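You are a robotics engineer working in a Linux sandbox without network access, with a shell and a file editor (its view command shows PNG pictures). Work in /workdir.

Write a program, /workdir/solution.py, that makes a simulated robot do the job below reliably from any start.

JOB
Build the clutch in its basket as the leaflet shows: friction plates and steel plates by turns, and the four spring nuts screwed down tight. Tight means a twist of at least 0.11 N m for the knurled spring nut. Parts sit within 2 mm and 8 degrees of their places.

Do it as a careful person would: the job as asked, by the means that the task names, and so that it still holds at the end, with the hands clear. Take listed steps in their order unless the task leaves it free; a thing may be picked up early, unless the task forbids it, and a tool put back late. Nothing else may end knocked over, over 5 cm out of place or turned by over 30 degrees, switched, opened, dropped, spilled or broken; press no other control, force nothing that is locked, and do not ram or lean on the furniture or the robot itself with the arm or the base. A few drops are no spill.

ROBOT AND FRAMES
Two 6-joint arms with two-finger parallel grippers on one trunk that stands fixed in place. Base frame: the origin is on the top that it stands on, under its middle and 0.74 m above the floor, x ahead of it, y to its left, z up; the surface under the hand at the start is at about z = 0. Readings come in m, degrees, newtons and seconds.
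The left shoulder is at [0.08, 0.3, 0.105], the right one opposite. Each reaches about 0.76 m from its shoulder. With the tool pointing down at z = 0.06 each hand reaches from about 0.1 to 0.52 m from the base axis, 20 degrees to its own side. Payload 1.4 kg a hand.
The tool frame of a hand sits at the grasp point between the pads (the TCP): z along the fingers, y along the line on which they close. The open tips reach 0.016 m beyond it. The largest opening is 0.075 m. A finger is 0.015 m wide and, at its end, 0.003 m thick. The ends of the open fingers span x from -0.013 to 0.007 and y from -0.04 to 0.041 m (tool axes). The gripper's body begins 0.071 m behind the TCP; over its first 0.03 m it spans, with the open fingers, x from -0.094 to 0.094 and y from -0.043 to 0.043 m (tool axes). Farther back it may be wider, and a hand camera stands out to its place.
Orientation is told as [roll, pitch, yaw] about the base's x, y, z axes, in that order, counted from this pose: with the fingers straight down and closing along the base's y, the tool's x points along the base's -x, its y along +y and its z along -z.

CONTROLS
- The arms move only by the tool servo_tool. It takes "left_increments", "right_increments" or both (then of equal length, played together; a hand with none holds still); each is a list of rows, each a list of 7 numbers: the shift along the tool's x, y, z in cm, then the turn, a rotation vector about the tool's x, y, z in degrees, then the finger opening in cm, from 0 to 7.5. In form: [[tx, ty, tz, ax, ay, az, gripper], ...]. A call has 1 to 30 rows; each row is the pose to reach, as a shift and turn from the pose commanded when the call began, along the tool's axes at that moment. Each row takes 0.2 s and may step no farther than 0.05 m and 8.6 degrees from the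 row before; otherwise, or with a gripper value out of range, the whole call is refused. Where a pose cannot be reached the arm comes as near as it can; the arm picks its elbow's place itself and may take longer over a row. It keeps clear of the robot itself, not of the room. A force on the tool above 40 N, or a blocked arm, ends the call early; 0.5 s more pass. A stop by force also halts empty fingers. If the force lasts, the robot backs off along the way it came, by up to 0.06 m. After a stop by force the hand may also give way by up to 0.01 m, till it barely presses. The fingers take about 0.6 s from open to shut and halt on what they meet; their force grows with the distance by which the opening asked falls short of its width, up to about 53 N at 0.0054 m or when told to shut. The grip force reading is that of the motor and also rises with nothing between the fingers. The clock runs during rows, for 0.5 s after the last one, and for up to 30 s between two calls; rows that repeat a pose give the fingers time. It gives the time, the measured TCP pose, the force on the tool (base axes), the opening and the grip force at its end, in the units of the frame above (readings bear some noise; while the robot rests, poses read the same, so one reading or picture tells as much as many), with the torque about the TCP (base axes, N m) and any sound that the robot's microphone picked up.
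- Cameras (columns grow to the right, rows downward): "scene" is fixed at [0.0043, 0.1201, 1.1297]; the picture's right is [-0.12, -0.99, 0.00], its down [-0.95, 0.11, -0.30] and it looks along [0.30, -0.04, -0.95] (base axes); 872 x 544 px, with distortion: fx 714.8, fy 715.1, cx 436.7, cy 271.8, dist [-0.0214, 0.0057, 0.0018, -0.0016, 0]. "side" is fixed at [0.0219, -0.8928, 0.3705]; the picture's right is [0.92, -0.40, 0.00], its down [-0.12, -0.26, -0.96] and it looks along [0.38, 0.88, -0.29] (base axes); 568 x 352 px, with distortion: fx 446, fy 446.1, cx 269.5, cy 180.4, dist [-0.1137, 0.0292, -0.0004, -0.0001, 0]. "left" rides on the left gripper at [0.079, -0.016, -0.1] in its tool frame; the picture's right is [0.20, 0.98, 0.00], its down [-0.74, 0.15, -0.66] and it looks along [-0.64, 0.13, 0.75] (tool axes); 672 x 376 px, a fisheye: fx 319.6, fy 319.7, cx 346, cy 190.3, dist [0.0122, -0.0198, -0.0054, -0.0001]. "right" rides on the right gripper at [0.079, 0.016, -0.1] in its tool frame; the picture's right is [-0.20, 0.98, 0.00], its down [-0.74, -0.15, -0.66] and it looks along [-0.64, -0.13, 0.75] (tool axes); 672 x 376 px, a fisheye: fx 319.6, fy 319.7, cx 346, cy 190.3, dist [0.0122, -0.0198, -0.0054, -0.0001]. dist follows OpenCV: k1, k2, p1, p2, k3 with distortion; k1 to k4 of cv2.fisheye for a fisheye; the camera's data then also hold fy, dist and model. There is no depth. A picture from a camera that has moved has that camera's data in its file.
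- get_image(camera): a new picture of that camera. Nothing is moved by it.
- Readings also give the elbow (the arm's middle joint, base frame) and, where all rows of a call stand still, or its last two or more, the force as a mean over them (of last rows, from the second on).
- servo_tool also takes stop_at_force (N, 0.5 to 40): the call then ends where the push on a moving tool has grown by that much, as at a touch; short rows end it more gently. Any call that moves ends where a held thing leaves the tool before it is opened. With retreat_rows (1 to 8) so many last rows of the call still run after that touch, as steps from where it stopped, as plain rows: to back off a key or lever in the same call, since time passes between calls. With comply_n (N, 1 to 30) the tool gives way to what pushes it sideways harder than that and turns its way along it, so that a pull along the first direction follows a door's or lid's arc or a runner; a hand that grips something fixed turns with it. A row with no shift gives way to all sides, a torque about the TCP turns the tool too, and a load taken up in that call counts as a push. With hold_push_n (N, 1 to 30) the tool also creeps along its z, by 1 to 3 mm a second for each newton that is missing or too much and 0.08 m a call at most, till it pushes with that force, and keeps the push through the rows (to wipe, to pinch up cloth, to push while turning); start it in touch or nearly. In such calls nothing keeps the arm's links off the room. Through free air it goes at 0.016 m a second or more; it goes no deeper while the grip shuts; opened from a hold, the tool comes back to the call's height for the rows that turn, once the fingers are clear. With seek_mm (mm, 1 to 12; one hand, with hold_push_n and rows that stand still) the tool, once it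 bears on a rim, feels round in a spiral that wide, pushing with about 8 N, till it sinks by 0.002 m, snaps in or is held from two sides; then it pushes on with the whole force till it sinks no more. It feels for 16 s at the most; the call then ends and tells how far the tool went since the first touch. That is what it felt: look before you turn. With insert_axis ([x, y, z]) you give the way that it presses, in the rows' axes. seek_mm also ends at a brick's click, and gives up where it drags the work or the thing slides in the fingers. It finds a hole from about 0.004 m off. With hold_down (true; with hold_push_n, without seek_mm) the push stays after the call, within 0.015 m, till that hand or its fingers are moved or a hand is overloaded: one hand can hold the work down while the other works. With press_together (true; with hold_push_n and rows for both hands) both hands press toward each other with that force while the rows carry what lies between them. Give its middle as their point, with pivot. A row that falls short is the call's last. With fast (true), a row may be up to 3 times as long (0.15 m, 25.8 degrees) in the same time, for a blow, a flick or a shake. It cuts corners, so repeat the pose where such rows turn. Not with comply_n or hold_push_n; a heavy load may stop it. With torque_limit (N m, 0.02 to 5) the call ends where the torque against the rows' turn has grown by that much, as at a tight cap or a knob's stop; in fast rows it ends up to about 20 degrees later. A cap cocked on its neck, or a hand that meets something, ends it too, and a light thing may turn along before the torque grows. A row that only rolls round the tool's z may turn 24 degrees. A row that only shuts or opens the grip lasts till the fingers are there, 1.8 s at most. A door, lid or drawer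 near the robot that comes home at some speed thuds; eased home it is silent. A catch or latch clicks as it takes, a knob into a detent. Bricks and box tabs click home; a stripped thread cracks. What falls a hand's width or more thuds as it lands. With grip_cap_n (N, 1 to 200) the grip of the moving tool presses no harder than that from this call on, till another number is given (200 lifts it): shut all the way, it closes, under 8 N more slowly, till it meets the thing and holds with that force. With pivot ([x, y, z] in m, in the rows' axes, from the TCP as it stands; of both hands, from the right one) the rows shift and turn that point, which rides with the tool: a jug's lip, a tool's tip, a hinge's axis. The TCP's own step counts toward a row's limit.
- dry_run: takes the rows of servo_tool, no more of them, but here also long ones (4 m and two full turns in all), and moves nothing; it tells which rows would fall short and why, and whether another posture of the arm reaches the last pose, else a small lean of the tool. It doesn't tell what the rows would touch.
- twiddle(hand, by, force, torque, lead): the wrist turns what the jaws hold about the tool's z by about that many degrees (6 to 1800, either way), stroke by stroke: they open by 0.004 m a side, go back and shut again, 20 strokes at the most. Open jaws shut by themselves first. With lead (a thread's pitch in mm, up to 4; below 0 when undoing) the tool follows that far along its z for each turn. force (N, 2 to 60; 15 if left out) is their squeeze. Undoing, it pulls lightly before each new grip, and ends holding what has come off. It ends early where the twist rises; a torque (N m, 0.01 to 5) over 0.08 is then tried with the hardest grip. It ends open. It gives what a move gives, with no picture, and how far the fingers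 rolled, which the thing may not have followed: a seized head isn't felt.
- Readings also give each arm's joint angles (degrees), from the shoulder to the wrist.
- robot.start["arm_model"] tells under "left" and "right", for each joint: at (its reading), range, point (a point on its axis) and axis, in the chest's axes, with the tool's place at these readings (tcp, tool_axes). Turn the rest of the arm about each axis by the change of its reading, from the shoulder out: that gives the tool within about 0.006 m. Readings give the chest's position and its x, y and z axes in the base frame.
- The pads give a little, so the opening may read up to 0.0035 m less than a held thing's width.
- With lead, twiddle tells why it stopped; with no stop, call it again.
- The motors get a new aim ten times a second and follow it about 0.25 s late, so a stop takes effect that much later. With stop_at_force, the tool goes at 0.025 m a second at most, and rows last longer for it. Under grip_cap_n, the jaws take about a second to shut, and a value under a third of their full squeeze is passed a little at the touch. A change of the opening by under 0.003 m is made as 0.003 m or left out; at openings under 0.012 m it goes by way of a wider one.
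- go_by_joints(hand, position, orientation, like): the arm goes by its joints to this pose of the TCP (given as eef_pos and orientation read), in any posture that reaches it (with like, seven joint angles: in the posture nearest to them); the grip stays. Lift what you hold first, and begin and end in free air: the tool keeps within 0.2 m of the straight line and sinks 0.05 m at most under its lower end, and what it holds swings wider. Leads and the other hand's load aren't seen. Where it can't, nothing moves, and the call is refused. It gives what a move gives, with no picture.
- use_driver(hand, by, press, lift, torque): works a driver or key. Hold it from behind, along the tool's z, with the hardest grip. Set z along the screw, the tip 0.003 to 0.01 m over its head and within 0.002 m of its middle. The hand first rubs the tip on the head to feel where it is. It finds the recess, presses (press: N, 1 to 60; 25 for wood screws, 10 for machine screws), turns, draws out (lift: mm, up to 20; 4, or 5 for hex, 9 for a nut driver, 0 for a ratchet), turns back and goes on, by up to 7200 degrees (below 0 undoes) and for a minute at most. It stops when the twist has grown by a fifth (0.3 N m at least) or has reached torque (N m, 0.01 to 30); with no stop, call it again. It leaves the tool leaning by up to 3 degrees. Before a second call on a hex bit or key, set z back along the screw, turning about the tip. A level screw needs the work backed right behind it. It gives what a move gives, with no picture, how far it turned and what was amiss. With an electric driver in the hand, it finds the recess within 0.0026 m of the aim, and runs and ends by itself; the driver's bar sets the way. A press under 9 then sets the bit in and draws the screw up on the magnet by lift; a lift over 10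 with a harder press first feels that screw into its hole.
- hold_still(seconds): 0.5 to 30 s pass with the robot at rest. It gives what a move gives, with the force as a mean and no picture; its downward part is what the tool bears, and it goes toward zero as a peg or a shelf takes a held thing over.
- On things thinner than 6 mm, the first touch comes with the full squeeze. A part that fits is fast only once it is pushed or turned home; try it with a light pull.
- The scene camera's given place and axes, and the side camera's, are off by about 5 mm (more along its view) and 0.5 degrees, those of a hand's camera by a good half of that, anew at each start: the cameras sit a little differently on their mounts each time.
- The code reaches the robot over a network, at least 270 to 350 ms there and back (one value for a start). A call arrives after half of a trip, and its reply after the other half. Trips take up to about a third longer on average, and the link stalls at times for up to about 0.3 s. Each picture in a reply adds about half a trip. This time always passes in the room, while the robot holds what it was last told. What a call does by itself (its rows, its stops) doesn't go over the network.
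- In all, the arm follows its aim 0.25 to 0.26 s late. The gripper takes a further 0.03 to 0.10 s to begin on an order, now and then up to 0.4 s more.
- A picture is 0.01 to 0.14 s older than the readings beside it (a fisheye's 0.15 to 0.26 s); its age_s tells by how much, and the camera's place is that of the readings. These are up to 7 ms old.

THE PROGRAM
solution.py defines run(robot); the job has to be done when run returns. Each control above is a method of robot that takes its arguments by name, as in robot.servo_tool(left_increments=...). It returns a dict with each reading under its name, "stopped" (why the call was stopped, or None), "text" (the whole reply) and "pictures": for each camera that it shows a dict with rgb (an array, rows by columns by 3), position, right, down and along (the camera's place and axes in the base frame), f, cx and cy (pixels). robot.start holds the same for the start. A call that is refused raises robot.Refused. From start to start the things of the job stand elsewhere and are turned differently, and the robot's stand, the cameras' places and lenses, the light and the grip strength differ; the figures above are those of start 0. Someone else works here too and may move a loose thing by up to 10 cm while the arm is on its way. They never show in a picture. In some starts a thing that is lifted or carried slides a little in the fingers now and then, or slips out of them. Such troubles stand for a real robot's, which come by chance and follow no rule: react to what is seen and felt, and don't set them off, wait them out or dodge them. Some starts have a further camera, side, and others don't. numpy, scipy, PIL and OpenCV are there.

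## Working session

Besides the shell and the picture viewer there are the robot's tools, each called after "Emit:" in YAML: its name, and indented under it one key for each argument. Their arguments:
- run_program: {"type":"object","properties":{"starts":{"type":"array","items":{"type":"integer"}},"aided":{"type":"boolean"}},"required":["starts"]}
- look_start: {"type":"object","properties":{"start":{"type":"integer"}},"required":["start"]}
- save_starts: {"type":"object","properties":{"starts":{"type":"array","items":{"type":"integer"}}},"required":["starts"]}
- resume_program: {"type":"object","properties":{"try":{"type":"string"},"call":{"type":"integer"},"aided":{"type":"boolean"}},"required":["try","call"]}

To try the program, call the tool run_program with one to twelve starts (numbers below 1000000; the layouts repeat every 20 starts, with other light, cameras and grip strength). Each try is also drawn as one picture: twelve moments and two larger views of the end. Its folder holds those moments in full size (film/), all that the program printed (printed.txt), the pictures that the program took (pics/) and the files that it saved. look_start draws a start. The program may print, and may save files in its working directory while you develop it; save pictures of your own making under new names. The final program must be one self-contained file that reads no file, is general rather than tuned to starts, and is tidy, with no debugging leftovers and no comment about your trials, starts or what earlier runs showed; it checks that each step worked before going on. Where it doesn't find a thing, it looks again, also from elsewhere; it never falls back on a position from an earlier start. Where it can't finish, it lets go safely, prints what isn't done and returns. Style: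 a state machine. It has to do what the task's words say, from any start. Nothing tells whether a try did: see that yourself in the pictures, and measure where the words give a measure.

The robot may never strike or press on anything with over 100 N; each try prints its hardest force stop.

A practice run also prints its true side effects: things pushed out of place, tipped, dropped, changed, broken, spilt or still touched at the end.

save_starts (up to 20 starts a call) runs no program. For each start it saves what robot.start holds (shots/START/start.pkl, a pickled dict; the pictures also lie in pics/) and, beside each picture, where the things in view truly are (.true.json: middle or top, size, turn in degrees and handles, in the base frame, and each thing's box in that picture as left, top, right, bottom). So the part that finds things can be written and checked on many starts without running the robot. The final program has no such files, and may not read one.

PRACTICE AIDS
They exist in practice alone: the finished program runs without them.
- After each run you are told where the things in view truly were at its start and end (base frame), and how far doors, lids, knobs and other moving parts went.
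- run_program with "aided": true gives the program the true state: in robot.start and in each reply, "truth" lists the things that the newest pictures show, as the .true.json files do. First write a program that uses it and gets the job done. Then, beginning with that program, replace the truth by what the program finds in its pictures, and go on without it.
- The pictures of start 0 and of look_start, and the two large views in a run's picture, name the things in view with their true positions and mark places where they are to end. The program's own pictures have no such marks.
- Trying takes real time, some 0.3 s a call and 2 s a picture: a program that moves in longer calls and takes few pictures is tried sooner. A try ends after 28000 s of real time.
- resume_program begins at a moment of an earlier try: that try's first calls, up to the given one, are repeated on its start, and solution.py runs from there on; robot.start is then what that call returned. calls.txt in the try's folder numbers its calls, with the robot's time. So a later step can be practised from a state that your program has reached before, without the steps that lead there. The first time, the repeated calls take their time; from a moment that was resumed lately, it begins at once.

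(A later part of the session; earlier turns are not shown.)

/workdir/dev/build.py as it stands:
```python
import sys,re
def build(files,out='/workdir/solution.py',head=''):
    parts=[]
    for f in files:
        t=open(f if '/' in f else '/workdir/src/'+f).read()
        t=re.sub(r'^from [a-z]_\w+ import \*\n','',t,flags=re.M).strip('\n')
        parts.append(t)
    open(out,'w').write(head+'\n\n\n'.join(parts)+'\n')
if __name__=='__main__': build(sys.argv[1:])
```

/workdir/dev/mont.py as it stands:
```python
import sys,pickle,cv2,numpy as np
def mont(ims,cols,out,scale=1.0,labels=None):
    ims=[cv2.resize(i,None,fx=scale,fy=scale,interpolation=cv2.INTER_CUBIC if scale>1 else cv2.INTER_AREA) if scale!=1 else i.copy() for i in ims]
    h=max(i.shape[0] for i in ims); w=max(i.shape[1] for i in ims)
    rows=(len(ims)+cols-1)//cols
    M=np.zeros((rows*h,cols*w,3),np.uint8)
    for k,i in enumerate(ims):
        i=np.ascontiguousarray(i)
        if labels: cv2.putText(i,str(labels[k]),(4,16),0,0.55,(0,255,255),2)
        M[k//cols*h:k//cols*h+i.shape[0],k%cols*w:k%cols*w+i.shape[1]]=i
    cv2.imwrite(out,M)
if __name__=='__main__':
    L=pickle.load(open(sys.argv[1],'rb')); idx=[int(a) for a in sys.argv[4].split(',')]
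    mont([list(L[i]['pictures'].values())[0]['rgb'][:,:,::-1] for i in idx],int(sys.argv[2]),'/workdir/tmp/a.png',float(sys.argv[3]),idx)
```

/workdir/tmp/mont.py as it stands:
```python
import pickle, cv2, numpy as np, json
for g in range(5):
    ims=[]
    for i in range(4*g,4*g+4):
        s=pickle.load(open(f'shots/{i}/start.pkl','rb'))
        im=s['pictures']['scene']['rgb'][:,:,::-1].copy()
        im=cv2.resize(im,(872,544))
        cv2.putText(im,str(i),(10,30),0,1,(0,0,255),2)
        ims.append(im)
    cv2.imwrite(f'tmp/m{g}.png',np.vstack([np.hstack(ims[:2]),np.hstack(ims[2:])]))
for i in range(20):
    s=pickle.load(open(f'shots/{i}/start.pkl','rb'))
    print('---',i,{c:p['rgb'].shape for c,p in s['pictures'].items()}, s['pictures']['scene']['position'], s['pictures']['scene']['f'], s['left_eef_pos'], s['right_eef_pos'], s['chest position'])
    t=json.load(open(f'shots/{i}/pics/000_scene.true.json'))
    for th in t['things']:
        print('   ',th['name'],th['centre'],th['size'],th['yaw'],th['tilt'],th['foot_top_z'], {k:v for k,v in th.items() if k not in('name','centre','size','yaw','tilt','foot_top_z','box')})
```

```bash
cd /workdir; cat src/l_job.py
```

```text
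from k_hand import *


# ---------------------------------------------------------------- the job

TIGHT = 0.15, 0.18  # N m: the twist that ends a nut's run, and the twist that confirms it
CLUTCH_TOP = 118.0
PATIENCE = 8  # troubles with one part before giving up


class Job:
    """Each state is a method that returns the next one."""

    def __init__(self, robot):
        self.robot, self.things = robot, []
        self.hands = [Hand(robot, side, self.things) for side in ("left", "right")]
        self.things.append(stands(self.hands))
        self.grips, self.correction = all_grips(), np.eye(4)
        self.clutch = self.hand = None
        self.begin_step()

    def begin_step(self):
        self.part = self.move = None
        self.inside = self.tight = False  # the part has been let go in the clutch; the nut is screwed down
        self.banned, self.snags, self.troubles = [], [], 0

    def run(self, state):
        while state:
            try:
                state = state()
            except (Trouble, self.robot.Refused) as trouble:
                print(f"{state.__name__}: {trouble}")
                self.troubles += 1
                state = None if state == self.give_up else self.recover if self.troubles <= PATIENCE else self.give_up

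    @property
    def step(self):
        return self.clutch.step

    @property
    def built(self):
        return [self.clutch.basket] + self.clutch.parts

    def seat(self):
        return self.clutch.seat(self.step)

    def of_kind(self, *kinds):
        return [thing for thing in self.things if thing.kind in kinds]

    def loose(self, *kinds):
        return [thing for thing in self.of_kind(*kinds) if thing not in self.built]

    def around_part(self):
        return [thing for thing in self.things if thing is not self.part]

    # ------------------------------------------------------------ finding things

    def overview(self):
        for hand in self.hands:
            hand.park()
        return Scene(self.robot.get_image(camera="scene")["pictures"]["scene"], self.correction, self.hands)

    def lay_out(self, scene):
        """Finds everything afresh in the scene camera's picture."""
        leaflet = scene.leaflet()
        if leaflet:
            scene.strike_thing(leaflet)
        baskets = scene.large(BASKET, 1)
        if not leaflet or not baskets:
            raise Trouble("the leaflet or the basket is not to be seen")
        self.clutch = Clutch(baskets[0])
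        self.things[1:] = [leaflet] + baskets
        self.find_loose(scene)
        for side, kind in ((1, FRICTION), (-1, STEEL)):
            if self.loose(kind):
                pose = scene.tray(side, self.loose(kind))
                self.things += [Thing(TRAYS[side], pose), Thing(FITTINGS[side], pose)]

    def find_loose(self, scene):
        """Brings the loose parts up to date; those that have not stirred keep what is known of them."""
        for thing in self.built + self.of_kind(LEAFLET):
            scene.strike_thing(thing)
        for kind in LARGE + SMALL:
            count, known = kind.count - len(self.of_kind(kind)) + len(self.loose(kind)), self.loose(kind)
            self.things[:] = [thing for thing in self.things if thing not in known]
            for thing in (scene.large if kind in LARGE else scene.small)(kind, count) if count else []:
                self.things.append(next((old for old in known if old.close and norm((old.seen - thing.seen)[:2]) < 3), thing))

    def set_out(self):
        """Clears the scene camera's view and finds the things."""
        for hand in self.hands:
            if hand.command is None:
                hand.rejoin()
                hand.straight(shifted(hand.pose(), 50 * Z), rest=0)
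        self.scene = self.overview()
        self.lay_out(self.scene)
        return self.calibrate

    def calibrate(self):
        """Each hand looks at the large parts in several postures, to learn where it truly is."""
        calibration = Calibration(self.hands)
        marks = self.of_kind(BASKET, HUB, FRICTION, STEEL)
        for hand in self.hands:
            near = sorted(self.loose(FRICTION, STEEL, PRESSURE), key=lambda thing: norm(thing.at - hand.chain.base))[:4]
            targets = [thing.at for thing in near] + [thing.at + 33 * Z for thing in self.of_kind(BASKET) * 4 + self.loose(HUB)]
            wishes = [(0, -70), (12, 70), (0, 0), (25, -35), (0, -70), (25, 0), (0, 70), (0, 0), (25, 0)]
            views = []
            for target, (lean, roll), hand.grip in zip(targets, wishes, [75, 40, 15, 55] + [75] * 5):
                views.append(hand.look(target, wish=(lean, roll * hand.sign), farther=20))
            hand.park()
            calibration.fit_mount(hand, views[:6])
            for view in views:
                calibration.study(view, marks)
            if len(calibration.sightings[hand]) < 7:
                raise Trouble(f"the {hand.side} hand's camera made out too little")
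        calibration.solve()
        places = [calibration.place(thing) for thing in calibration.places]
        self.correction = self.correction @ self.scene.realigned([thing.seen for thing in calibration.places],
                                                                 [T[:3, 3] for T in places])
        basket = calibration.place(self.clutch.basket)
        self.lay_out(self.overview())
        self.clutch.basket.pose = basket
        for hand in self.hands:
            hand.margin, hand.calibrated = 14.0, True
        return self.choose

    def survey(self):
        self.find_loose(self.overview())
        return self.choose

    def choose(self):
        """Picks the handiest loose part of the kind that is due."""
        def effort(part, hand):
            return abs(norm((part.at - hand.chain.base)[:2]) - 280) + 200 * sum(norm(at - part.at) < 20 for at in self.snags)

        pairs = [(part, hand) for part in self.loose(self.step.kind) for hand in self.hands]
        if not pairs:
            raise Trouble(f"no {self.step.kind.name} is to be seen")
        self.part, self.hand = min(pairs, key=lambda pair: effort(*pair))
        return self.inspect

    def inspect(self):
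        """Measures the part from close by, with its small neighbours."""
        hand, part = self.hand, self.part
        hand.grip = OPEN
        views, found = [], Fit(part.pose)
        while len(views) < (2 if part.kind in LARGE else 4) and found.score < GOOD:
            if part.kind in LARGE:
                views.append(hand.look(part.at + part.kind.hull[:, 2].mean() * Z, views, farther=15))
                tilts = (0, 8, 16) if part.kind is PRESSURE else (0,)
                found = measure_large(part.kind, part.pose, views[-1], 12, (-4, 4), (-10, -5, 0, 5, 10), tilts)
            else:
                views.append(hand.look(part.at, views))
                found = measure_small(part.kind, part.at, views, self.things, 14)
        if found.score < 0.3:
            raise Trouble(f"the {part.kind.name} is not where it was")
        self.note(part, found)
        for thing in self.loose(*SMALL) if part.kind in SMALL else []:
            if thing is not part and norm(thing.at - part.at) < 60:
                self.note(thing, measure_small(thing.kind, thing.at, views, self.things, 14))
        return self.plan

    def note(self, thing, found):
        if found.score >= 0.3:
            trays = self.of_kind(*TRAYS.values())
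            thing.pose, thing.close = resting(thing.kind, found.pose, trays) if thing.kind in SMALL else found.pose, True

    # ------------------------------------------------------------ fetching a part

    def free_spot(self):
        """A bare place on the bench that both hands reach."""
        spots = np.array([[x, y, 6.0] for x in range(120, 211, 15) for y in range(-150, 151, 15)])
        room = gaps(self.around_part(), spots[:, None], 60)[1:].min(0)
        return spots[np.argmax(room - 0.05 * np.abs(spots[:, 1]) + 0.02 * spots[:, 0])] * [1, 1, 0]

    def plan(self):
        """Finds a grasp that takes the part to its place, or else to where a better one can be had."""
        part, step, kind = self.part, self.step, self.part.kind
        things, turns = self.around_part(), turns_of(kind)
        goals = (self.seat() @ level(z=step.drops)[:, None] @ turns).reshape(-1, 4, 4)
        costs = np.repeat((step.drops - step.drops.min()) * step.drop_cost, len(turns))
        self.move = plan_move(self.hands, part, self.grips[kind], things, goals, costs, self.seat()[2, 3] + step.entry + 14,
                              60 if kind is PIN else 42, self.banned, 45 * DEG * (kind is NUT))
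        self.final = True
        if not np.isfinite(self.move.cost) and kind in SMALL:
            self.final, spot = False, self.free_spot()
            leeway = {SPRING: 24, PIN: 0}.get(kind, 36)
            for tips in ([tip for tip in range(-36, 37, 12) if abs(tip) <= leeway and leeway], [-90, 90]):
                poses = [frame(about(Y, tip * DEG)) for tip in tips]
                poses = [shifted(T, Z * (0.5 - carry(T, kind.hull)[:, 2].min())) for T in poses]
                if poses and not np.isfinite(self.move.cost):
                    goals = (level(*spot) @ turns @ np.array(poses)[:, None]).reshape(-1, 4, 4)
                    costs = np.repeat((wrap(np.array(tips), 90) / max(leeway, 1)) ** 2, len(turns))
                    self.move = plan_move(self.hands, part, self.grips[kind], things, goals, costs, 0, 50, self.banned)
        if not np.isfinite(self.move.cost):
            raise Trouble(f"no way to grasp the {kind.name}")
        if self.move.arm is not self.hand:
            self.hand.park()
            self.hand = self.move.arm
        return self.pick

    def pick(self):
        """Looks once more from just above the part, takes it and lifts it."""
        hand, move, part, kind = self.hand, self.move, self.part, self.part.kind
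        hand.grip = min(OPEN, move.width + 2 * move.gap)
        hand.travel(hand.eased(move.pick @ move.grip @ frame(p=-38 * Z)))
        view = hand.snap()
        others = hiders(thing for thing in self.of_kind(BASKET, *LARGE) if thing is not part and norm(thing.at - part.at) < 150)
        found = measure_large(kind, move.pick, view, 6, others=others, spread=LOOSE if kind in LARGE else [3, 3, 0.3, 0.02, 0.02, 0.01])
        if found.score < 0.3:
            raise Trouble(f"the {kind.name} is not where it was")
        move.pick = found.pose
        self.banned.append(move.pick @ move.grip)
        hand.straight(move.pick @ move.grip @ frame(p=-18 * Z), pace=0.4)
        hand.arrive(move.pick @ move.grip)
        if not hand.squeeze(move.width):
            raise Trouble(f"the fingers missed the {kind.name}")
        hand.take(part, move.pick)
        if kind in SMALL:
            hand.held[1, 3] = inv(move.grip)[1, 3]
        hand.straight(shifted(hand.pose(), 35 * Z), pace=0.25)
        if not hand.holds(move.width):
            raise Trouble(f"the {kind.name} slipped out")
        return self.align if self.final else self.set_aside

    def put_down(self, pose):
        hand = self.hand
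        hand.travel(hand.eased(shifted(pose @ inv(hand.held), 25 * Z)))
        hand.arrive(pose @ inv(hand.held))
        hand.let_go(min(OPEN, self.move.width + 2 * self.move.gap))
        self.part.pose, self.part.close = level(*pose[:2, 3], 10) if self.part.kind in SMALL else pose, False

    def set_aside(self):
        """Puts the part down on a bare place, to take it anew."""
        self.put_down(self.move.goal)
        self.banned = []
        self.troubles += 0.5
        return self.inspect if self.troubles <= PATIENCE else self.give_up

    # ------------------------------------------------------------ putting a part in

    def measure_load(self, view):
        hand, kind = self.hand, self.part.kind
        tool = hand.pose()
        found = measure_large(kind, tool @ hand.held, view, 6, spread=LOOSE / 2 if kind in LARGE else [1, 0.5, 0.6, 0.02, 0.05, 0.001])
        if found.score < 0.25:
            raise Trouble(f"the {kind.name} is not to be made out in the fingers")
        hand.held = inv(tool) @ found.pose

    def align(self):
        """Brings the part just over its place, by pictures that show both."""
        hand, step, kind = self.hand, self.step, self.part.kind
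        turn = level(yaw=yaw_of(inv(self.seat()) @ self.move.goal))
        self.drop = (inv(self.seat()) @ self.move.goal)[2, 3]
        over = max(step.entry + 4, self.drop)
        hand.travel(self.seat() @ level(z=step.entry + 14) @ turn @ inv(hand.held))
        for attempt in range(6):
            if not hand.holds(self.move.width):
                raise Trouble(f"the {kind.name} slipped out")
            view = hand.snap()
            self.measure_load(view)
            self.target = self.clutch.register(view, [(kind.shape, hand.pose() @ hand.held)]) @ self.seat() @ turn
            foot = carry(hand.held, Z[None] * kind.hull[:, 2].min())[0]
            miss = to_twist(inv(self.target @ level(z=over)) @ hand.pose() @ hand.held)
            aside = carry(inv(self.target) @ hand.pose(), foot[None])[0, :2]
            worst = max(norm(aside) / step.tolerance, abs(miss[2]) / 2.5, norm(miss[3:]) / DEG / (1 if kind in LARGE else 3))
            if attempt and worst < 0.8 + 0.2 * attempt:
                return self.lower
            hand.settle(self.target @ level(z=over) @ inv(hand.held), foot, 0.7 * step.tolerance)
        raise Trouble(f"the {kind.name} could not be lined up")

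    def lower(self):
        """Lowers the part into its place and lets go."""
        hand, step, kind = self.hand, self.step, self.part.kind
        if self.drop < step.entry - 3.5:
            trial = max(step.entry - 7, self.drop - 2.5)
            if not hand.sink(self.target @ level(z=trial) @ inv(hand.held), step.entry - 2 - trial):
                raise Trouble(f"the {kind.name} does not go in")
        goal = self.target @ level(z=self.drop) @ inv(hand.held)
        if kind is NUT:
            return self.catch_thread
        if hand.pose()[2, 3] > goal[2, 3] + 1:
            hand.sink(goal, 4)
        self.lag = hand.pose()[2, 3] - goal[2, 3]
        if not hand.holds(self.move.width):
            raise Trouble(f"the {kind.name} slipped out")
        return self.release

    def release(self):
        self.inside, self.part.pose, self.part.close = True, self.seat() @ level(z=THREAD * (self.part.kind is NUT)), True
        self.hand.let_go(self.move.width + 4, CLUTCH_TOP)
        return self.reach_nut if self.part.kind is NUT else self.check

    def sight_nut(self):
        """The seat of the nut in the hand's frame, and the nut's height over it."""
        seat, found = self.clutch.find_due(self.hand.snap())
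        height = (inv(seat) @ found.pose)[2, 3]
        if found.score < GOOD or height > THREAD + 1.2:
            raise Trouble("the nut is not on its stud")
        return seat, height

    def catch_thread(self):
        """Presses the nut on its stud and gives it a first turn, so that it stays when let go."""
        hand, grip = self.hand, inv(self.hand.held)
        centre = self.target @ level(z=THREAD)
        hand.straight(shifted(centre @ grip, -3 * Z), pace=0.07, free=False)
        self.sight_nut()
        room = stroke_room(hand, centre, grip, self.around_part(), 120)[0][0]
        hand.twist(centre @ level(yaw=-np.arange(max(room, 1) + 1) * 5 * DEG), grip, TIGHT[0])
        return self.release

    def reach_nut(self):
        """Sets the open fingers round the nut where they can turn it farthest."""
        hand = self.hand
        self.stroke = plan_stroke(hand, self.seat() @ level(z=2), self.around_part())
        if len(self.stroke[1]) < 4:
            raise Trouble("the nut cannot be turned")
        hand.grip, self.stops, self.turned = NUT_OPENING, 0, 0.0
        hand.travel(hand.eased(self.seat() @ level(z=THREAD + 20) @ self.stroke[0]))
        return self.screw

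    def screw(self):
        """One stroke. The nut also draws the hub round, until the studs are on the base's diagonals."""
        hand, (grip, angles) = self.hand, self.stroke
        seat, height = self.sight_nut()
        if self.turned > 9 * 360 * DEG or self.stops > 2:
            raise Trouble("the nut does not come down tight")
        hand.arrive(seat @ level(z=height) @ grip)
        if not hand.squeeze(2 * NUT.radius):
            raise Trouble("the fingers missed the nut")
        astray = self.clutch.twist * (abs(self.clutch.twist) > 2 * DEG and height < THREAD - 1)
        swing = level(yaw=np.linspace(0, -np.clip(astray, -6 * DEG, 6 * DEG), len(angles)))
        seats = seat @ inv(self.step.seat) @ swing @ self.step.seat @ level(z=height)
        reached, stopped = hand.twist(seats @ level(yaw=angles), grip, TIGHT[self.stops > 0])
        self.turned, self.stops = self.turned - angles[reached], self.stops + 1 if stopped else 0
        if self.stops >= 2 and height < 1.5:
            self.tight = True
            hand.let_go(NUT_OPENING, CLUTCH_TOP)
            return self.check
        hand.set_grip(NUT_OPENING, 5)
        hand.go(seats[reached] @ level(yaw=angles[reached::-1]) @ grip)
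        return self.screw

    def check(self):
        """Looks whether the part sits in its place."""
        hand, kind, views = self.hand, self.part.kind, []
        hand.grip = OPEN
        for _ in range(3):
            views.append(hand.look(self.seat()[:3, 3], views))
            seat, found = self.clutch.find_due(views[-1])
            self.miss = miss = to_twist(inv(seat) @ found.pose)
            if found.score > 0.3 and norm(miss[:2]) < 2 and abs(miss[2]) < 2 and norm(miss[3:5]) < 2.5 * DEG:
                self.clutch.add(self.part)
                self.begin_step()
                return self.survey if len(self.clutch.parts) < len(STEPS) else self.finish
        self.troubles = PATIENCE
        raise Trouble(f"the {kind.name} does not sit in its place")

    # ------------------------------------------------------------ troubles and the end

    def free_hands(self):
        """Lets go of whatever is not safely held, and lifts the hands clear."""
        for hand in self.hands:
            if hand.load and hand.holds(self.move.width):
                hand.straight(hand.eased(shifted(hand.pose(), 30 * Z)), pace=0.25)
            elif not hand.parked:
                hand.let_go(min(OPEN, max(hand.width, self.move.width) + 7) if hand.grip == 0 else hand.grip, CLUTCH_TOP)
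            if not hand.sure:
                hand.rejoin()

    def recover(self):
        """Gets the hands free and takes the step up again."""
        self.free_hands()
        if not self.hands[0].calibrated:
            return self.set_out
        if self.inside:
            return self.reach_nut if self.part.kind is NUT and not self.tight else self.check
        if self.hand and self.hand.load:
            if self.final and int(self.troubles) % 3:
                return self.align
            self.put_down(self.move.pick)
        if self.part:
            self.snags.append(self.part.at)
            self.part.close = False
        return self.survey

    def give_up(self):
        """Puts back what is held, takes the hands away and tells what is left."""
        done = len(self.clutch.parts) if self.clutch else 0
        print("Not done:", ", ".join(step.kind.name for step in STEPS[done:]))
        self.free_hands()
        if self.hand and self.hand.load:
            self.put_down(self.move.pick)
        for hand in self.hands:
            hand.park()

    def finish(self):
        for hand in self.hands:
            hand.park()
        print("The clutch is built and its four nuts are tight.")


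def run(robot):
    job = Job(robot)
    job.run(job.set_out)
```

```bash
cd /workdir; cat dev/mk.py dev/trace.py dev/show.py dev/st.py; ls runs | tail -30; ls tmp
```

```text
"""mk.py [stop=N] [resume=RUN:call] [exp=file] | final"""
import sys,glob,os,re,pickle,base64; sys.path.insert(0,'/workdir/dev')
from build import build
files=sorted(os.path.basename(f) for f in glob.glob('/workdir/src/?_*.py'))
o=dict(a.split('=') for a in sys.argv[1:] if '=' in a)
head=open('/workdir/src/head.txt').read() if os.path.exists('/workdir/src/head.txt') else ''
if 'final' in sys.argv: build(files,head=head); sys.exit()
src=''.join(open('/workdir/src/'+f).read() for f in files if f>='l')
names=sorted(set(re.findall(r'(?:return|else|state =|state=|or) self\.(\w+)\b(?![(.\[])',src))&set(re.findall(r'def (\w+)\(self\):',src))-set(re.findall(r'@property\n\s+def (\w+)',src)))
res=None
if 'resume' in o:
    run,call=o['resume'].split(':'); S=pickle.load(open(glob.glob(f'/workdir/runs/{run}*/trace.pkl')[0],'rb'))['states']
    s=next(s for s in S if s[0]==int(call) and s[1]==o.get('state',s[1])); res=(s[0],o.get('goto',s[1]),base64.b64encode(s[3]).decode()); print('resume at',s[:3])
open('/workdir/tmp/cfg.py','w').write(f"STOP_AT={o.get('stop',99)}\nSTATE_NAMES={names}\nRESUME={res!r}\n"+(open(o['exp']).read() if 'exp' in o else ''))
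build(files+['/workdir/tmp/cfg.py','/workdir/dev/trace.py']); print(names)
# ======== development only ========
import pickle, base64, zlib, time as _time, traceback
np.set_printoptions(suppress=True,linewidth=200,precision=1)
KINDS={k.name:k for k in (BASKET,LEAFLET,*LARGE,*SMALL)}; KINDS.update({'tray%d'%s:TRAYS[s] for s in TRAYS}); KINDS.update({'fit%d'%s:FITTINGS[s] for s in TRAYS})
KEYS={id(k):n for n,k in KINDS.items()}
class Proxy:
    def __init__(s,r,n=0): s.r,s.n,s.t,s.start,s.Refused,s.pics=r,n,0,r.start,r.Refused,0
    def __getattr__(s,name):
        def call(**k):
            s.n+=1; a=getattr(s.r,name)(**k); s.t=a.get('time',s.t)
            if a.get('stopped') or 'sound' in a or name in('twiddle',): say('    [%d %s] %s | %s'%(s.n,name,a.get('stopped'),a.get('sound')))
            if 'left_eef_pos' in a:
                side=k.get('hand') or ('left' if 'left_increments' in k else 'right'); g=lambda n:a[side+'_'+n]
                CALLS.append('%d t%.1f %s %s %s r%d g%.2f %s %s w %.1f ff %.0f F %s M %s %s'%(s.n,s.t,NOW.get('state'),name[:5],side[0],len(k.get(side+'_increments',[])),k.get(side+'_increments',[[0]])[-1][-1],np.array(g('eef_pos'))*1e3,g('orientation'),g('gripper_width')*1e3,g('finger_force'),g('wrist_force'),g('torque'),a['text'] if name=='twiddle' else ''))
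            return a
        return call
def encode(job):
    table={}
    def enc(o):
        if id(o) in KEYS: return ('K',KEYS[id(o)])
        if isinstance(o,Proxy): return ('R',)
        if isinstance(o,(View,Scene)): return ('V',None)
        if isinstance(o,(list,dict,tuple)) or hasattr(o,'__dict__'):
            if id(o) not in table:
                table[id(o)]=None; keep.append(o)
                table[id(o)]=(('list',[enc(v) for v in o]) if isinstance(o,(list,tuple)) else ('dict',{k:enc(v) for k,v in o.items() if k not in('pictures','truth')}) if isinstance(o,dict)
                    else (type(o).__name__,{k:enc(v) for k,v in o.__dict__.items() if k not in('grips','steps')}))
            return ('O',id(o))
        return ('V',o)
    keep=[]; root=enc(job); return pickle.dumps((root,table))
def decode(data,robot):
    root,table=pickle.loads(data); made={}
    def dec(e):
        if e[0]=='K': return KINDS[e[1]]
        if e[0]=='R': return robot
        if e[0]=='V': return e[1]
        if e[1] not in made:
            c,body=table[e[1]]
            if c=='list': o=made[e[1]]=[]; o+=[dec(v) for v in body]
            elif c=='dict': o=made[e[1]]={}; o.update({k:dec(v) for k,v in body.items()})
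            else: o=made[e[1]]=object.__new__(globals()[c]); o.__dict__.update({k:dec(v) for k,v in body.items()})
        return made[e[1]]
    job=dec(root); job.grips=all_grips(); return job
CALLS=[]; LINES=[]; FITS=[]; VIEWS=[]; STATES=[]; NOW={}
def say(*a): LINES.append(' '.join(map(str,a)))
_View=View.__init__
def _init(s,p):
    _View(s,p); s.no=len(VIEWS); VIEWS.append(dict({k:v for k,v in p.items() if k!='rgb'},call=NOW['robot'].n,state=NOW.get('state'),png=cv2.imencode('.png',p['rgb'])[1]))
View.__init__=_init
def _note(view,kind,f,guess,others=()):
    VIEWS[view.no].update(pose=view.pose,q=getattr(view,'q',None),width=getattr(view,'width',None),eye=view.arm.eye() if hasattr(view,'arm') else None)
    FITS.append((view.no,KEYS[id(kind)],f.pose,f.score,guess,[(next((n for n,k in KINDS.items() if k.shape is s),None),T) for s,T in others]))
_ml,_ms=measure_large,measure_small
def measure_large(kind,guess,view,*a,**k):
    f=_ml(kind,guess,view,*a,**k); _note(view,kind,f,guess,k.get('others',())); d=to_twist(inv(guess)@f.pose)
    if NOW['state']!='calibrate': say('    v%d %s %.2f n%d d %s %s'%(view.no,kind.name[:8],f.score,f.count,f.pose[:3,3]-guess[:3,3],d[3:]/DEG))
    return f
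def measure_small(kind,near,views,*a,**k):
    f=_ms(kind,near,views,*a,**k)
    for v in views: _note(v,kind,f,level(*near))
    say('    v%d %s %.2f at %s tilt %.0f'%(views[0].no,kind.name,f.score,f.pose[:3,3],tilt_of(f.pose)/DEG)); return f
_fd=Clutch.find_due
def _find_due(s,view):
    seat,f=_fd(s,view); d=to_twist(inv(seat)@f.pose); _note(view,s.step.kind,f,seat,s.hiders(seat@inv(s.seat(s.step))))
    say('    DUE v%d %s %.2f n%d'%(view.no,s.step.kind.name,f.score,f.count),d[:3],d[3:]/DEG,'twist %.1f'%(s.twist/DEG)); return seat,f
Clutch.find_due=_find_due
_sink=Hand.sink
def _logsink(s,goal,slack):
    n=NOW['robot'].n; r=_sink(s,goal,slack); say('    sink',r,'lag %.1f of %.1f'%(s.pose()[2,3]-goal[2,3],slack),'WIGGLED' if NOW['robot'].n>n+1 else ''); return r
Hand.sink=_logsink
_play=Arm.play
def _logplay(s,c,**k):
    r=_play(s,c,**k); CALLS[-1]+=' LAG %s q %s sag %s'%(c[-1,:3,3]-s.chain.pose(s.q)[:3,3],(s.chain.joints(c[-1])-s.q)/DEG,s.sag/DEG); return r
Arm.play=_logplay
def _lean(T): return np.arccos(np.clip(-T[2,2],-1,1))/DEG
def _wrap(name):
    inner=getattr(Job,name)
    def state(self):
        r=NOW['robot']; NOW['state']=name; nb=len(self.built) if self.clutch else 0; STATES.append((r.n,name,nb,zlib.compress(encode(self)))); t0=_time.process_time()
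        say('%d t%.0f %s'%(r.n,r.t,name), (self.step.kind.name+' #%d'%nb) if name=='choose' else '')
        if name=='choose' and nb>=STOP_AT: return None
        try: nxt=inner(self)
        except (Trouble,r.Refused) as e: say('  TROUBLE',e); raise
        h=getattr(self,'hand',None)
        if name=='plan' and self.move and self.move.arm: m=self.move; say('    %s %s cost %.1f at %s tilt %.0f lean %.0f/%.0f goal z %.0f gap %.0f held %s %.0fs'%(m.arm.side,'final' if self.final else 'ASIDE',m.cost,m.pick[:3,3],tilt_of(m.pick)/DEG,_lean(m.pick@m.grip),_lean(m.goal@m.grip),m.goal[2,3],m.gap,inv(m.grip)[:3,3],_time.process_time()-t0))
        if name in('pick','align') and h.load: say('    width %.1f held %s'%(h.width,h.held[:3,3]))
        if name=='lower': say('    lag %.1f'%getattr(self,'lag',0))
        if name=='screw': say('    turned %.0f stops %d sweep %.0f'%(self.turned/DEG,self.stops,-self.stroke[1][-1]/DEG))
        return nxt
    state.__name__=name; setattr(Job,name,state)
import re as _re
for _n in STATE_NAMES: _wrap(_n)
def run(robot):
    r=NOW['robot']=Proxy(robot,RESUME[0] if RESUME else 0)
    try:
        if RESUME:
            job=decode(zlib.decompress(base64.b64decode(RESUME[2])),r); NOW['state']=RESUME[1]
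            if 'experiment' in globals(): experiment(job)
            else: job.run(getattr(job,RESUME[1]))
        else: job=Job(r); job.run(job.set_out)
    except Exception: say(traceback.format_exc()); print(traceback.format_exc()[-700:])
    print('t %.0f cpu %.0f'%(r.t,_time.process_time()))
    open('moves.txt','w').write('\n'.join(CALLS)+'\n'); open('trace.txt','w').write('\n'.join(LINES)+'\n'); pickle.dump(dict(fits=FITS,views=VIEWS,states=STATES),open('trace.pkl','wb'))
"""show.py RUN views [cols] [scale] [full|raw]: pictures with the fits drawn in"""
import sys,glob,pickle; sys.path[:0]=['/workdir/src','/workdir/dev']
from l_job import *
from mont import mont
np.set_printoptions(suppress=True,linewidth=200,precision=2)
KINDS={k.name:k for k in (BASKET,LEAFLET,*LARGE,*SMALL)}
def load(run): return pickle.load(open(glob.glob(f'/workdir/runs/{run}'+('' if 'start' in run else '*')+'/trace.pkl')[0],'rb'))
def getview(D,n):
    p=dict(D['views'][n]); p['rgb']=cv2.imdecode(p['png'],1); v=View(p)
    if 'pose' in p: v.pose=p['pose']
    if p.get('eye') is not None: cover_hand(v,p['eye'],p['width']); v.width=p['width']; v.eye=p['eye']
    return v
def render(D,n,scale=2,mode='',items=None):
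    v=getview(D,n); im=cv2.resize((255*(v.rgb[:,:,::-1]/255.)**.7).astype(np.uint8),None,fx=scale,fy=scale,interpolation=cv2.INTER_CUBIC)
    F=[(KINDS[f[1]].shape,f[2],[(KINDS[a].shape,T) for a,T in f[5] if a in KINDS]) for f in D['fits'] if f[0]==n] if items is None else items
    for (sh,T,oth),col in zip(F if 'raw' not in mode else [],[(0,0,255),(0,255,0),(255,255,0),(255,0,255),(0,255,255)]*9):
        for p in (v.pixels(carry(T,v.outline(sh,T,oth)[0]))+.5)*scale-.5: cv2.circle(im,(int(round(p[0])),int(round(p[1]))),1 if scale>=2 else 0,col,-1)
    if 'full' not in mode and v.fisheye:
        box=(260,60,440,240) if 'tight' in mode else (190,10,510,290); im=im[int(box[1]*scale):int(box[3]*scale),int(box[0]*scale):int(box[2]*scale)]
    return im
if __name__=='__main__':
    ims=[];lab=[]
    for spec in sys.argv[1].split('+'):
        run,idx=spec.split(':'); D=load(run)
        for n in map(int,idx.split(',')): ims.append(render(D,n,float(sys.argv[3]) if len(sys.argv)>3 else 2,' '.join(sys.argv[4:]))); lab.append('%d %s'%(n,D['views'][n]['state']))
    mont(ims,int(sys.argv[2]) if len(sys.argv)>2 else 3,'/workdir/tmp/a.png',labels=lab)
"""load a run's own solution and its states"""
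import sys,pickle,zlib,glob,types
def module(run):
    m=types.ModuleType('sol'); src=open(f'/workdir/runs/{run}/solution.py').read(); exec(compile(src,'sol','exec'),m.__dict__); return m
def states(run,m=None):
    m=m or module(run); D=pickle.load(open(f'/workdir/runs/{run}/trace.pkl','rb'))
    return m,D,[(n,name,nb,(lambda z=z: m.decode(zlib.decompress(z),None))) for n,name,nb,z in D['states']]
009_start1
009_start10
009_start12
009_start14
009_start17
009_start2
009_start3
009_start4
009_start6
009_start7
009_start9
010_start6
011_start0
011_start1
012_start0
013_start0
014_start0
014_start1
014_start2
015_start0
016_start0
017_start0
018_start0
019_start0
020_start0
021_start0
021_start2
021_start5
021_start8
022_start8
a.png
all.txt
cfg.py
e.py
e0.py
kin.py
m0.png
m1.png
m2.png
m3.png
m4.png
mont.py
p.py
src_v1
t.py
t2.py
t3.py
t4.py
t5.py
```

```bash
cd /workdir; awk '/^3[3-9][0-9] t|^4[0-6][0-9] t/{p=1} /^4[7-9][0-9] t/{p=0} p' runs/021_start0/trace.txt | cut -c1-170 | head -120
```

```text
341 t839 lower 
    sink True lag 0.7 of 5.0 
    sink True lag 1.3 of 4.0 WIGGLED
    lag 1.3
344 t854 release 
347 t861 check 
    v84 basket 0.69 n321 d [0.9 0.1 0.4] [-0.2  0.   0.1]
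    v84 pressure 0.66 n215 d [-0.  -0.1  0.4] [ 0.2 -0.3 -2.9]
    DUE v84 pressure plate 0.66 n215 [-0.1  0.   0.4] [ 0.2 -0.3 -2.9] twist 5.1
349 t865 survey 
352 t876 choose bearing #11
352 t876 inspect 
    v86 bearing 0.00 at [502.6 -24.   14. ] tilt 0
    v86 bearing 0.71 at [505.7 -21.4   6.3] tilt 1
358 t894 plan 
    right final cost 1.8 at [505.7 -21.4   6. ] tilt 0 lean 10/10 goal z 87 gap 6 held [-4. -0. 16.] 2s
358 t894 pick 
    v88 bearing 0.75 n126 d [ 1.6 -1.2  0.2] [-0.4 -0.8 -0. ]
    width 24.4 held [-3.1 -0.  12.1]
368 t922 align 
    v89 bearing 0.65 n98 d [-1.6  2.3  1. ] [ 0.   1.3 -0. ]
    v89 basket 0.77 n253 d [-0.6  1.3  0.4] [0.1 0.2 0.2]
    v90 bearing 0.69 n98 d [-0.1  0.3  0.9] [-0.1 -0.5 -0. ]
    v90 basket 0.80 n246 d [-0.3  1.5  0.6] [0.  0.  0.1]
    width 24.4 held [ 0.3  0.1 10.8]
377 t940 lower 
    sink False lag 7.4 of 5.0 WIGGLED
  TROUBLE the bearing does not go in
381 t958 recover 
382 t961 align 
    v91 bearing 0.71 n98 d [0.  0.2 0.2] [ 0.3  0.5 -0. ]
    v91 basket 0.77 n258 d [0.9 0.1 0.4] [ 0.1  0.3 -0.1]
    v92 bearing 0.70 n97 d [-0.1  0.1  0.2] [-0.1 -0.2 -0. ]
    v92 basket 0.77 n244 d [0.6 0.7 0.9] [-0.   0.  -0.1]
    width 24.4 held [ 0.6  0.2 10.4]
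392 t978 lower 
    sink False lag 7.8 of 5.0 WIGGLED
  TROUBLE the bearing does not go in
396 t996 recover 
397 t999 align 
    v93 bearing 0.75 n98 d [ 0.   0.  -0.1] [ 0.2  0.2 -0. ]
    v93 basket 0.80 n250 d [0.4 0.5 0.4] [ 0.1  0.2 -0.1]
    v94 bearing 0.70 n97 d [-0.   0.   0.2] [-0.2 -0.3 -0. ]
    v94 basket 0.77 n243 d [-0.4  1.2  0.4] [0.  0.2 0.1]
    width 24.4 held [ 0.7  0.2 10.3]
403 t1008 lower 
    sink False lag 8.4 of 5.0 WIGGLED
  TROUBLE the bearing does not go in
407 t1027 recover 
415 t1047 survey 
419 t1057 choose bearing #11
419 t1057 inspect 
    v96 bearing 0.00 at [502.5 -24.8  14. ] tilt 0
    v96 bearing 0.73 at [505.7 -22.6   6.3] tilt 0
425 t1076 plan 
    right final cost 1.7 at [505.7 -22.6   6. ] tilt 0 lean 10/10 goal z 87 gap 6 held [-4. -0. 16.] 1s
425 t1076 pick 
    v98 bearing 0.78 n131 d [ 0.1 -0.6  0.2] [-0.5 -0.8 -0. ]
    width 24.4 held [-4.  -0.  16.1]
433 t1095 align 
    v99 bearing 0.70 n104 d [-1.5  2.6  0.8] [ 0.6  0.7 -0. ]
    v99 basket 0.80 n258 d [-0.1  0.8  0.3] [0.1 0.2 0. ]
    v100 bearing 0.72 n103 d [-0.   0.2  0.5] [ 0.3 -0.   0. ]
    v100 basket 0.77 n259 d [0.3 1.  0.8] [ 0.1  0.  -0. ]
    v101 bearing 0.72 n103 d [-0.   0.1  0.3] [0.4 0.2 0. ]
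    v101 basket 0.78 n259 d [0.8 0.7 0.7] [ 0.1  0.  -0.1]
    v102 bearing 0.73 n102 d [-0.   0.1  0.2] [-0.   0.2 -0. ]
    v102 basket 0.78 n259 d [0.3 0.6 0.6] [ 0.1  0.1 -0.2]
    width 24.4 held [-0.3  0.3 15. ]
451 t1134 lower 
    sink True lag 3.7 of 5.0 
    sink True lag 2.2 of 4.0 
    lag 2.2
453 t1140 release 
456 t1147 check 
    v103 basket 0.73 n237 d [-0.4  1.   0.4] [-0.   0.1  0.1]
    DUE v103 bearing 0.68 n135 [ 0.2 -0.1  1.2] [-0.6  0.1 -0. ] twist 3.3
459 t1151 survey 
462 t1160 choose pin #12
462 t1160 inspect 
    v105 pin 0.00 at [331.8 -49.9  14. ] tilt 0
    v105 pin 0.52 at [330.6 -48.   15. ] tilt 1
    v105 nut 0.65 at [351.7 -81.6  16.6] tilt 0
467 t1176 plan 
    left final cost 0.3 at [330.6 -48.   13. ] tilt 0 lean 0/0 goal z 93 gap 6 held [-0.  -0.  15.5] 1s
468 t1186 pick 
    v107 pin 0.58 n67 d [ 2.2 -1.2  0. ] [ 0.3 -0.3  0. ]
    width 13.5 held [ 0.4 -0.  13.5]
```

```bash
cd /workdir; python3 dev/show.py 021_start5:35,36,37,38,39,40 3 1.6; grep -n "v3[4-9] \|v4[0-2] " runs/021_start5/trace.txt | cut -c1-150
```

```text
55:    v34 friction 0.65 n215 d [-0.2 -3.6  0.6] [-0.3 -0.2 -0.2]
59:    v35 friction 0.81 n198 d [-2.2  2.7 -0.3] [-0.3  0.2 -0.1]
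62:    v36 friction 0.36 n165 d [-0.2 -1.7 -1. ] [-2.7  0.4 -0.4]
63:    v36 basket 0.67 n281 d [-0.1  1.5  0.3] [-0.1 -0.1 -0.1]
64:    v37 friction 0.37 n167 d [-0.1  0.4  0.9] [ 0.8 -0.6 -0.1]
65:    v37 basket 0.68 n252 d [-1.6  1.9 -0.1] [ 0.1 -0.3 -0.1]
66:    v38 friction 0.37 n169 d [ 0.3  0.1 -0.5] [ 0.1 -0.1  0.2]
67:    v38 basket 0.68 n254 d [-2.4  1.5 -0.4] [ 0.3 -0.2 -0.2]
68:    v39 friction 0.40 n167 d [ 0.1  0.2 -0.2] [ 1.2 -0.  -1.4]
69:    v39 basket 0.68 n250 d [-3.   1.3 -0.8] [ 0.3 -0.2 -0.4]
70:    v40 friction 0.37 n166 d [-0.2  0.2  1.1] [ 0.4 -0.4 -0.9]
71:    v40 basket 0.70 n265 d [-3.2  1.8 -0.5] [ 0.4 -0.1 -0.4]
72:    v41 friction 0.37 n168 d [ 0.5  0.1 -0.1] [-3.1  1.8  0.1]
73:    v41 basket 0.72 n263 d [-2.3  2.2 -0.2] [ 0.2 -0.2 -0.2]
77:    v42 friction 0.62 n164 d [-0.9 -0.1  3.3] [-6.2  5.2 -0.8]
78:    v42 basket 0.72 n217 d [0.  3.  0.2] [-0.  -0.3  0.1]
```

View /workdir/tmp/a.png

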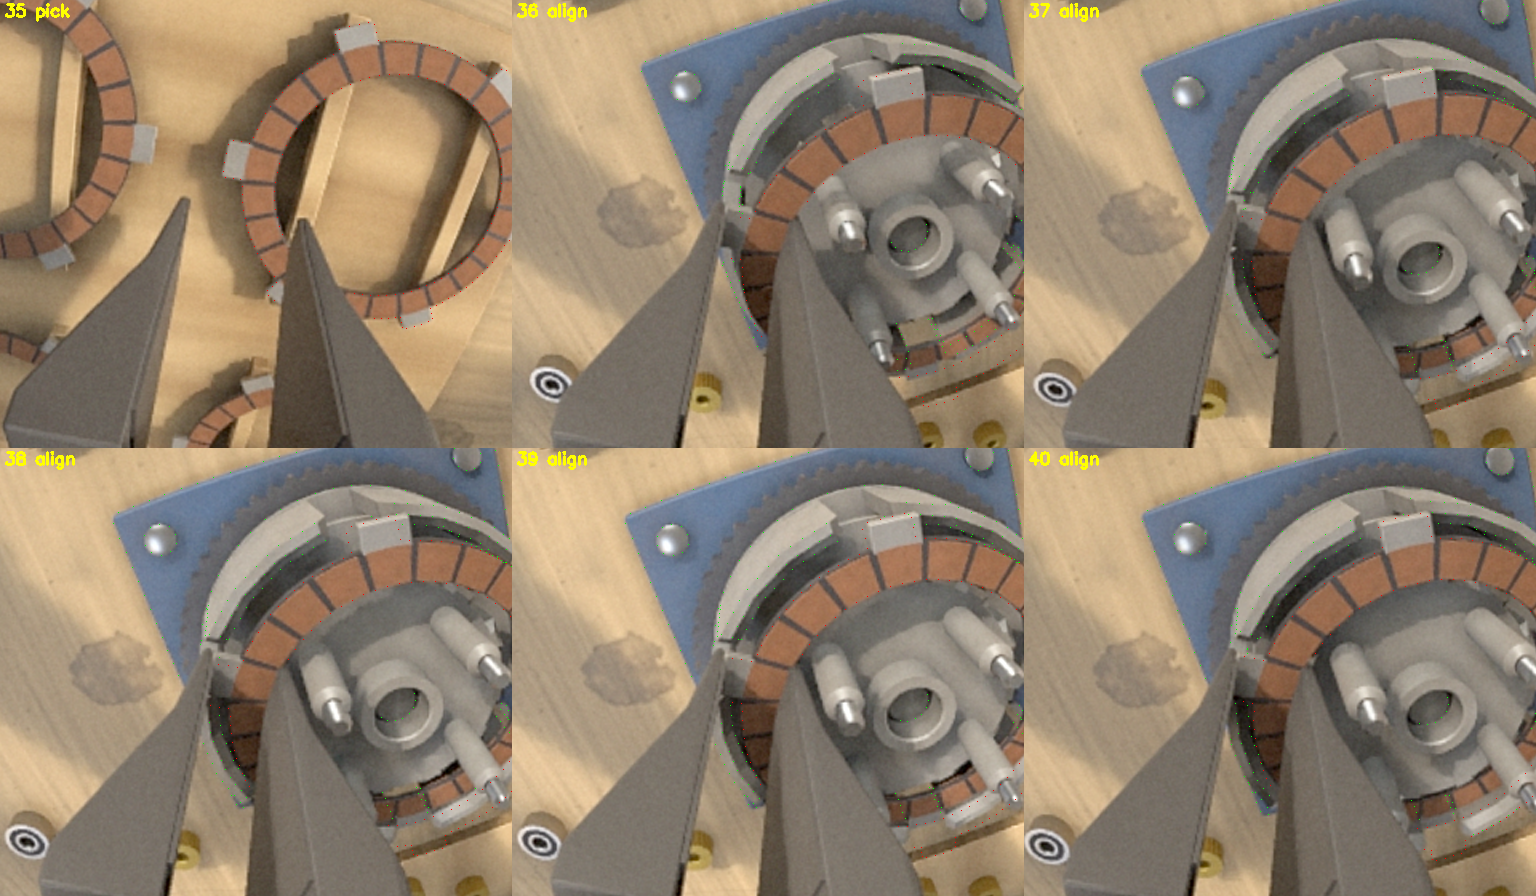

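```bash
cd /workdir; awk '$1>=359 && $1<=368' runs/021_start0/moves.txt | cut -c1-330; echo; grep -n "release\|lower" runs/021_start8/trace.txt | head -12; cat tmp/t3.py
```

```text
359 t903.9 pick servo r r30 g3.78 [476.8 -27.6  59.3] [6.5, 6.0, -53.4] w 37.6 ff 0 F [-3.8, -0.5, -1.5] M [-0.05, -0.04, 0.04] 
360 t906.1 pick servo r r7 g3.78 [499.  -28.1  55.5] [2.4, 9.4, -79.1] w 37.6 ff 0 F [-6.9, -3.0, -1.2] M [-0.03, -0.07, -0.04]  LAG [ 0.6 -1.6 -2.2] q [-0.2  0.2  0.2 -0.   0.2 -0.3] sag [-0.1 -0.1  0.2 -0.2 -0.  -0. ]
362 t909.0 pick servo r r7 g3.78 [499.2 -26.1  40.6] [-0.8, 7.7, -79.6] w 37.6 ff 0 F [-2.1, -2.3, -0.4] M [0.05, 0.03, 0.05]  LAG [-0.4  0.2 -6.5] q [ 0.2  1.1 -0.8  0.4 -0.4 -0.3] sag [-0.1 -0.2  0.4 -0.2 -0.1 -0.1]
363 t911.6 pick servo r r9 g3.78 [498.8 -22.7  20.8] [-1.1, 7.8, -79.5] w 37.6 ff 0 F [0.5, -0.9, 0.5] M [-0.03, 0.06, 0.04]  LAG [-2.3  0.4 -9.1] q [ 0.2  1.   0.1  0.1 -0.1 -0.5] sag [-0.   0.3 -0.1  0.  -0.1 -0.1]
364 t913.7 pick servo r r6 g3.78 [499.7 -23.4  17.2] [-1.7, 7.4, -79.7] w 37.6 ff 0 F [-0.7, -0.2, -0.3] M [-0.03, 0.06, 0.04]  LAG [-1.3 -0.6 -3. ] q [ 0.1 -0.5  1.5 -0.8 -0.3 -0.4] sag [-0.   0.3 -0.1  0.  -0.1 -0.1]
365 t915.7 pick servo r r6 g3.78 [498.3 -23.2  15.3] [-1.6, 7.4, -79.7] w 37.6 ff 0 F [4.7, 1.6, -0.6] M [0.01, -0.06, 0.02]  LAG [-1.1  1.4  6.9] q [ 0.1 -1.4  1.2 -0.5  0.4 -0.2] sag [-0.  -0.5  1.  -0.6  0.  -0.1]
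366 t917.2 pick servo r r2 g2.78 [497.9 -23.3  15.4] [-1.6, 7.4, -79.7] w 27.4 ff 0 F [6.2, 2.0, -0.4] M [0.05, 0.02, 0.01]  LAG [-0.7  1.5  6.8] q [ 0.1 -1.2  0.8 -0.3  0.4 -0.2] sag [-0.  -0.7  0.9 -0.4  0.1 -0.1]
367 t919.0 pick servo r r4 g0.00 [497.3 -23.4  15.4] [-1.7, 7.4, -79.7] w 24.4 ff 53 F [6.8, 2.0, -0.5] M [0.0, 0.0, -0.01]  LAG [-0.1  1.6  6.8] q [ 0.  -1.1  0.7 -0.4  0.4 -0.2] sag [-0.  -0.7  0.9 -0.4  0.1 -0.1]
368 t922.1 pick servo r r11 g0.00 [496.6 -25.3  45.1] [4.2, 9.0, -79.1] w 24.4 ff 52 F [6.0, 2.3, 0.5] M [-0.02, 0.01, 0.01]  LAG [0.6 1.2 9. ] q [-0.  -1.3  0.6 -0.5  0.3 -0.1] sag [-0.  -0.7  0.9 -0.4  0.1 -0.1]

18:73 t195 lower 
22:75 t203 release 
41:103 t268 lower 
45:105 t275 release 
65:127 t327 lower 
68:128 t330 release 
94:173 t426 lower 
97:174 t429 release 
import sys; sys.path[:0]=['/workdir/dev']
from st import *
import numpy as np
for run in sys.argv[1:]:
    m,D,S=states(run); g=m.__dict__; globals().update({k:g[k] for k in 'inv carry level DEG norm yaw_of Z hand_points POSTS TIP tilt_of'.split()})
    for i,(n,name,nb,f) in enumerate(S):
        if name=='release' and 3<=nb<=9:
            j=f(); h=j.hand; off=j.target@inv(j.seat()@level(yaw=yaw_of(inv(j.seat())@j.move.goal))); hub=off@j.clutch.parts[1].pose
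            T=inv(hub)@h.pose(); P=carry(T,hand_points(j.move.width+4)[0]); 
            zs=np.linspace(TIP,-40,30); Q=np.vstack([np.linspace(s[1],s[2],12) for z in zs for side in(1,-1) for s in [g['finger_slice'](z,j.move.width+4,side)]]); Q=carry(T,Q)
            post=min(np.min(np.where(Q[:,2]<57,norm(Q[:,:2]-p)-4.94,np.where(Q[:,2]<64,norm(Q[:,:2]-p)-2.55,99))) for p in POSTS)
            tw=[next((f2().clutch.twist for n2,nm,nb2,f2 in S[i+1:] if nm in('survey','give_up')),np.nan)]; tw0=[f2().clutch.twist for n2,nm,nb2,f2 in S[:i] if nm=='align'][-1]
            pl=inv(j.target)@h.pose()@h.held
            print(run,nb,j.part.kind.name[:5],h.side[0],'az %.0f'%(np.arctan2(T[1,3],T[0,3])/DEG),'x-axis z %.2f'%T[2,0],'tip over hub %.1f'%(P[:,2].min()-25.4),'post %.1f'%post,'plate',pl[:3,3].round(1),'yaw %.1f tilt %.1f'%(yaw_of(pl)/DEG,tilt_of(pl)/DEG),'twist %.1f %.1f %.1f'%(tw0/DEG,j.clutch.twist/DEG,tw[0]/DEG),'held',h.held[:3,3].round(1))
```

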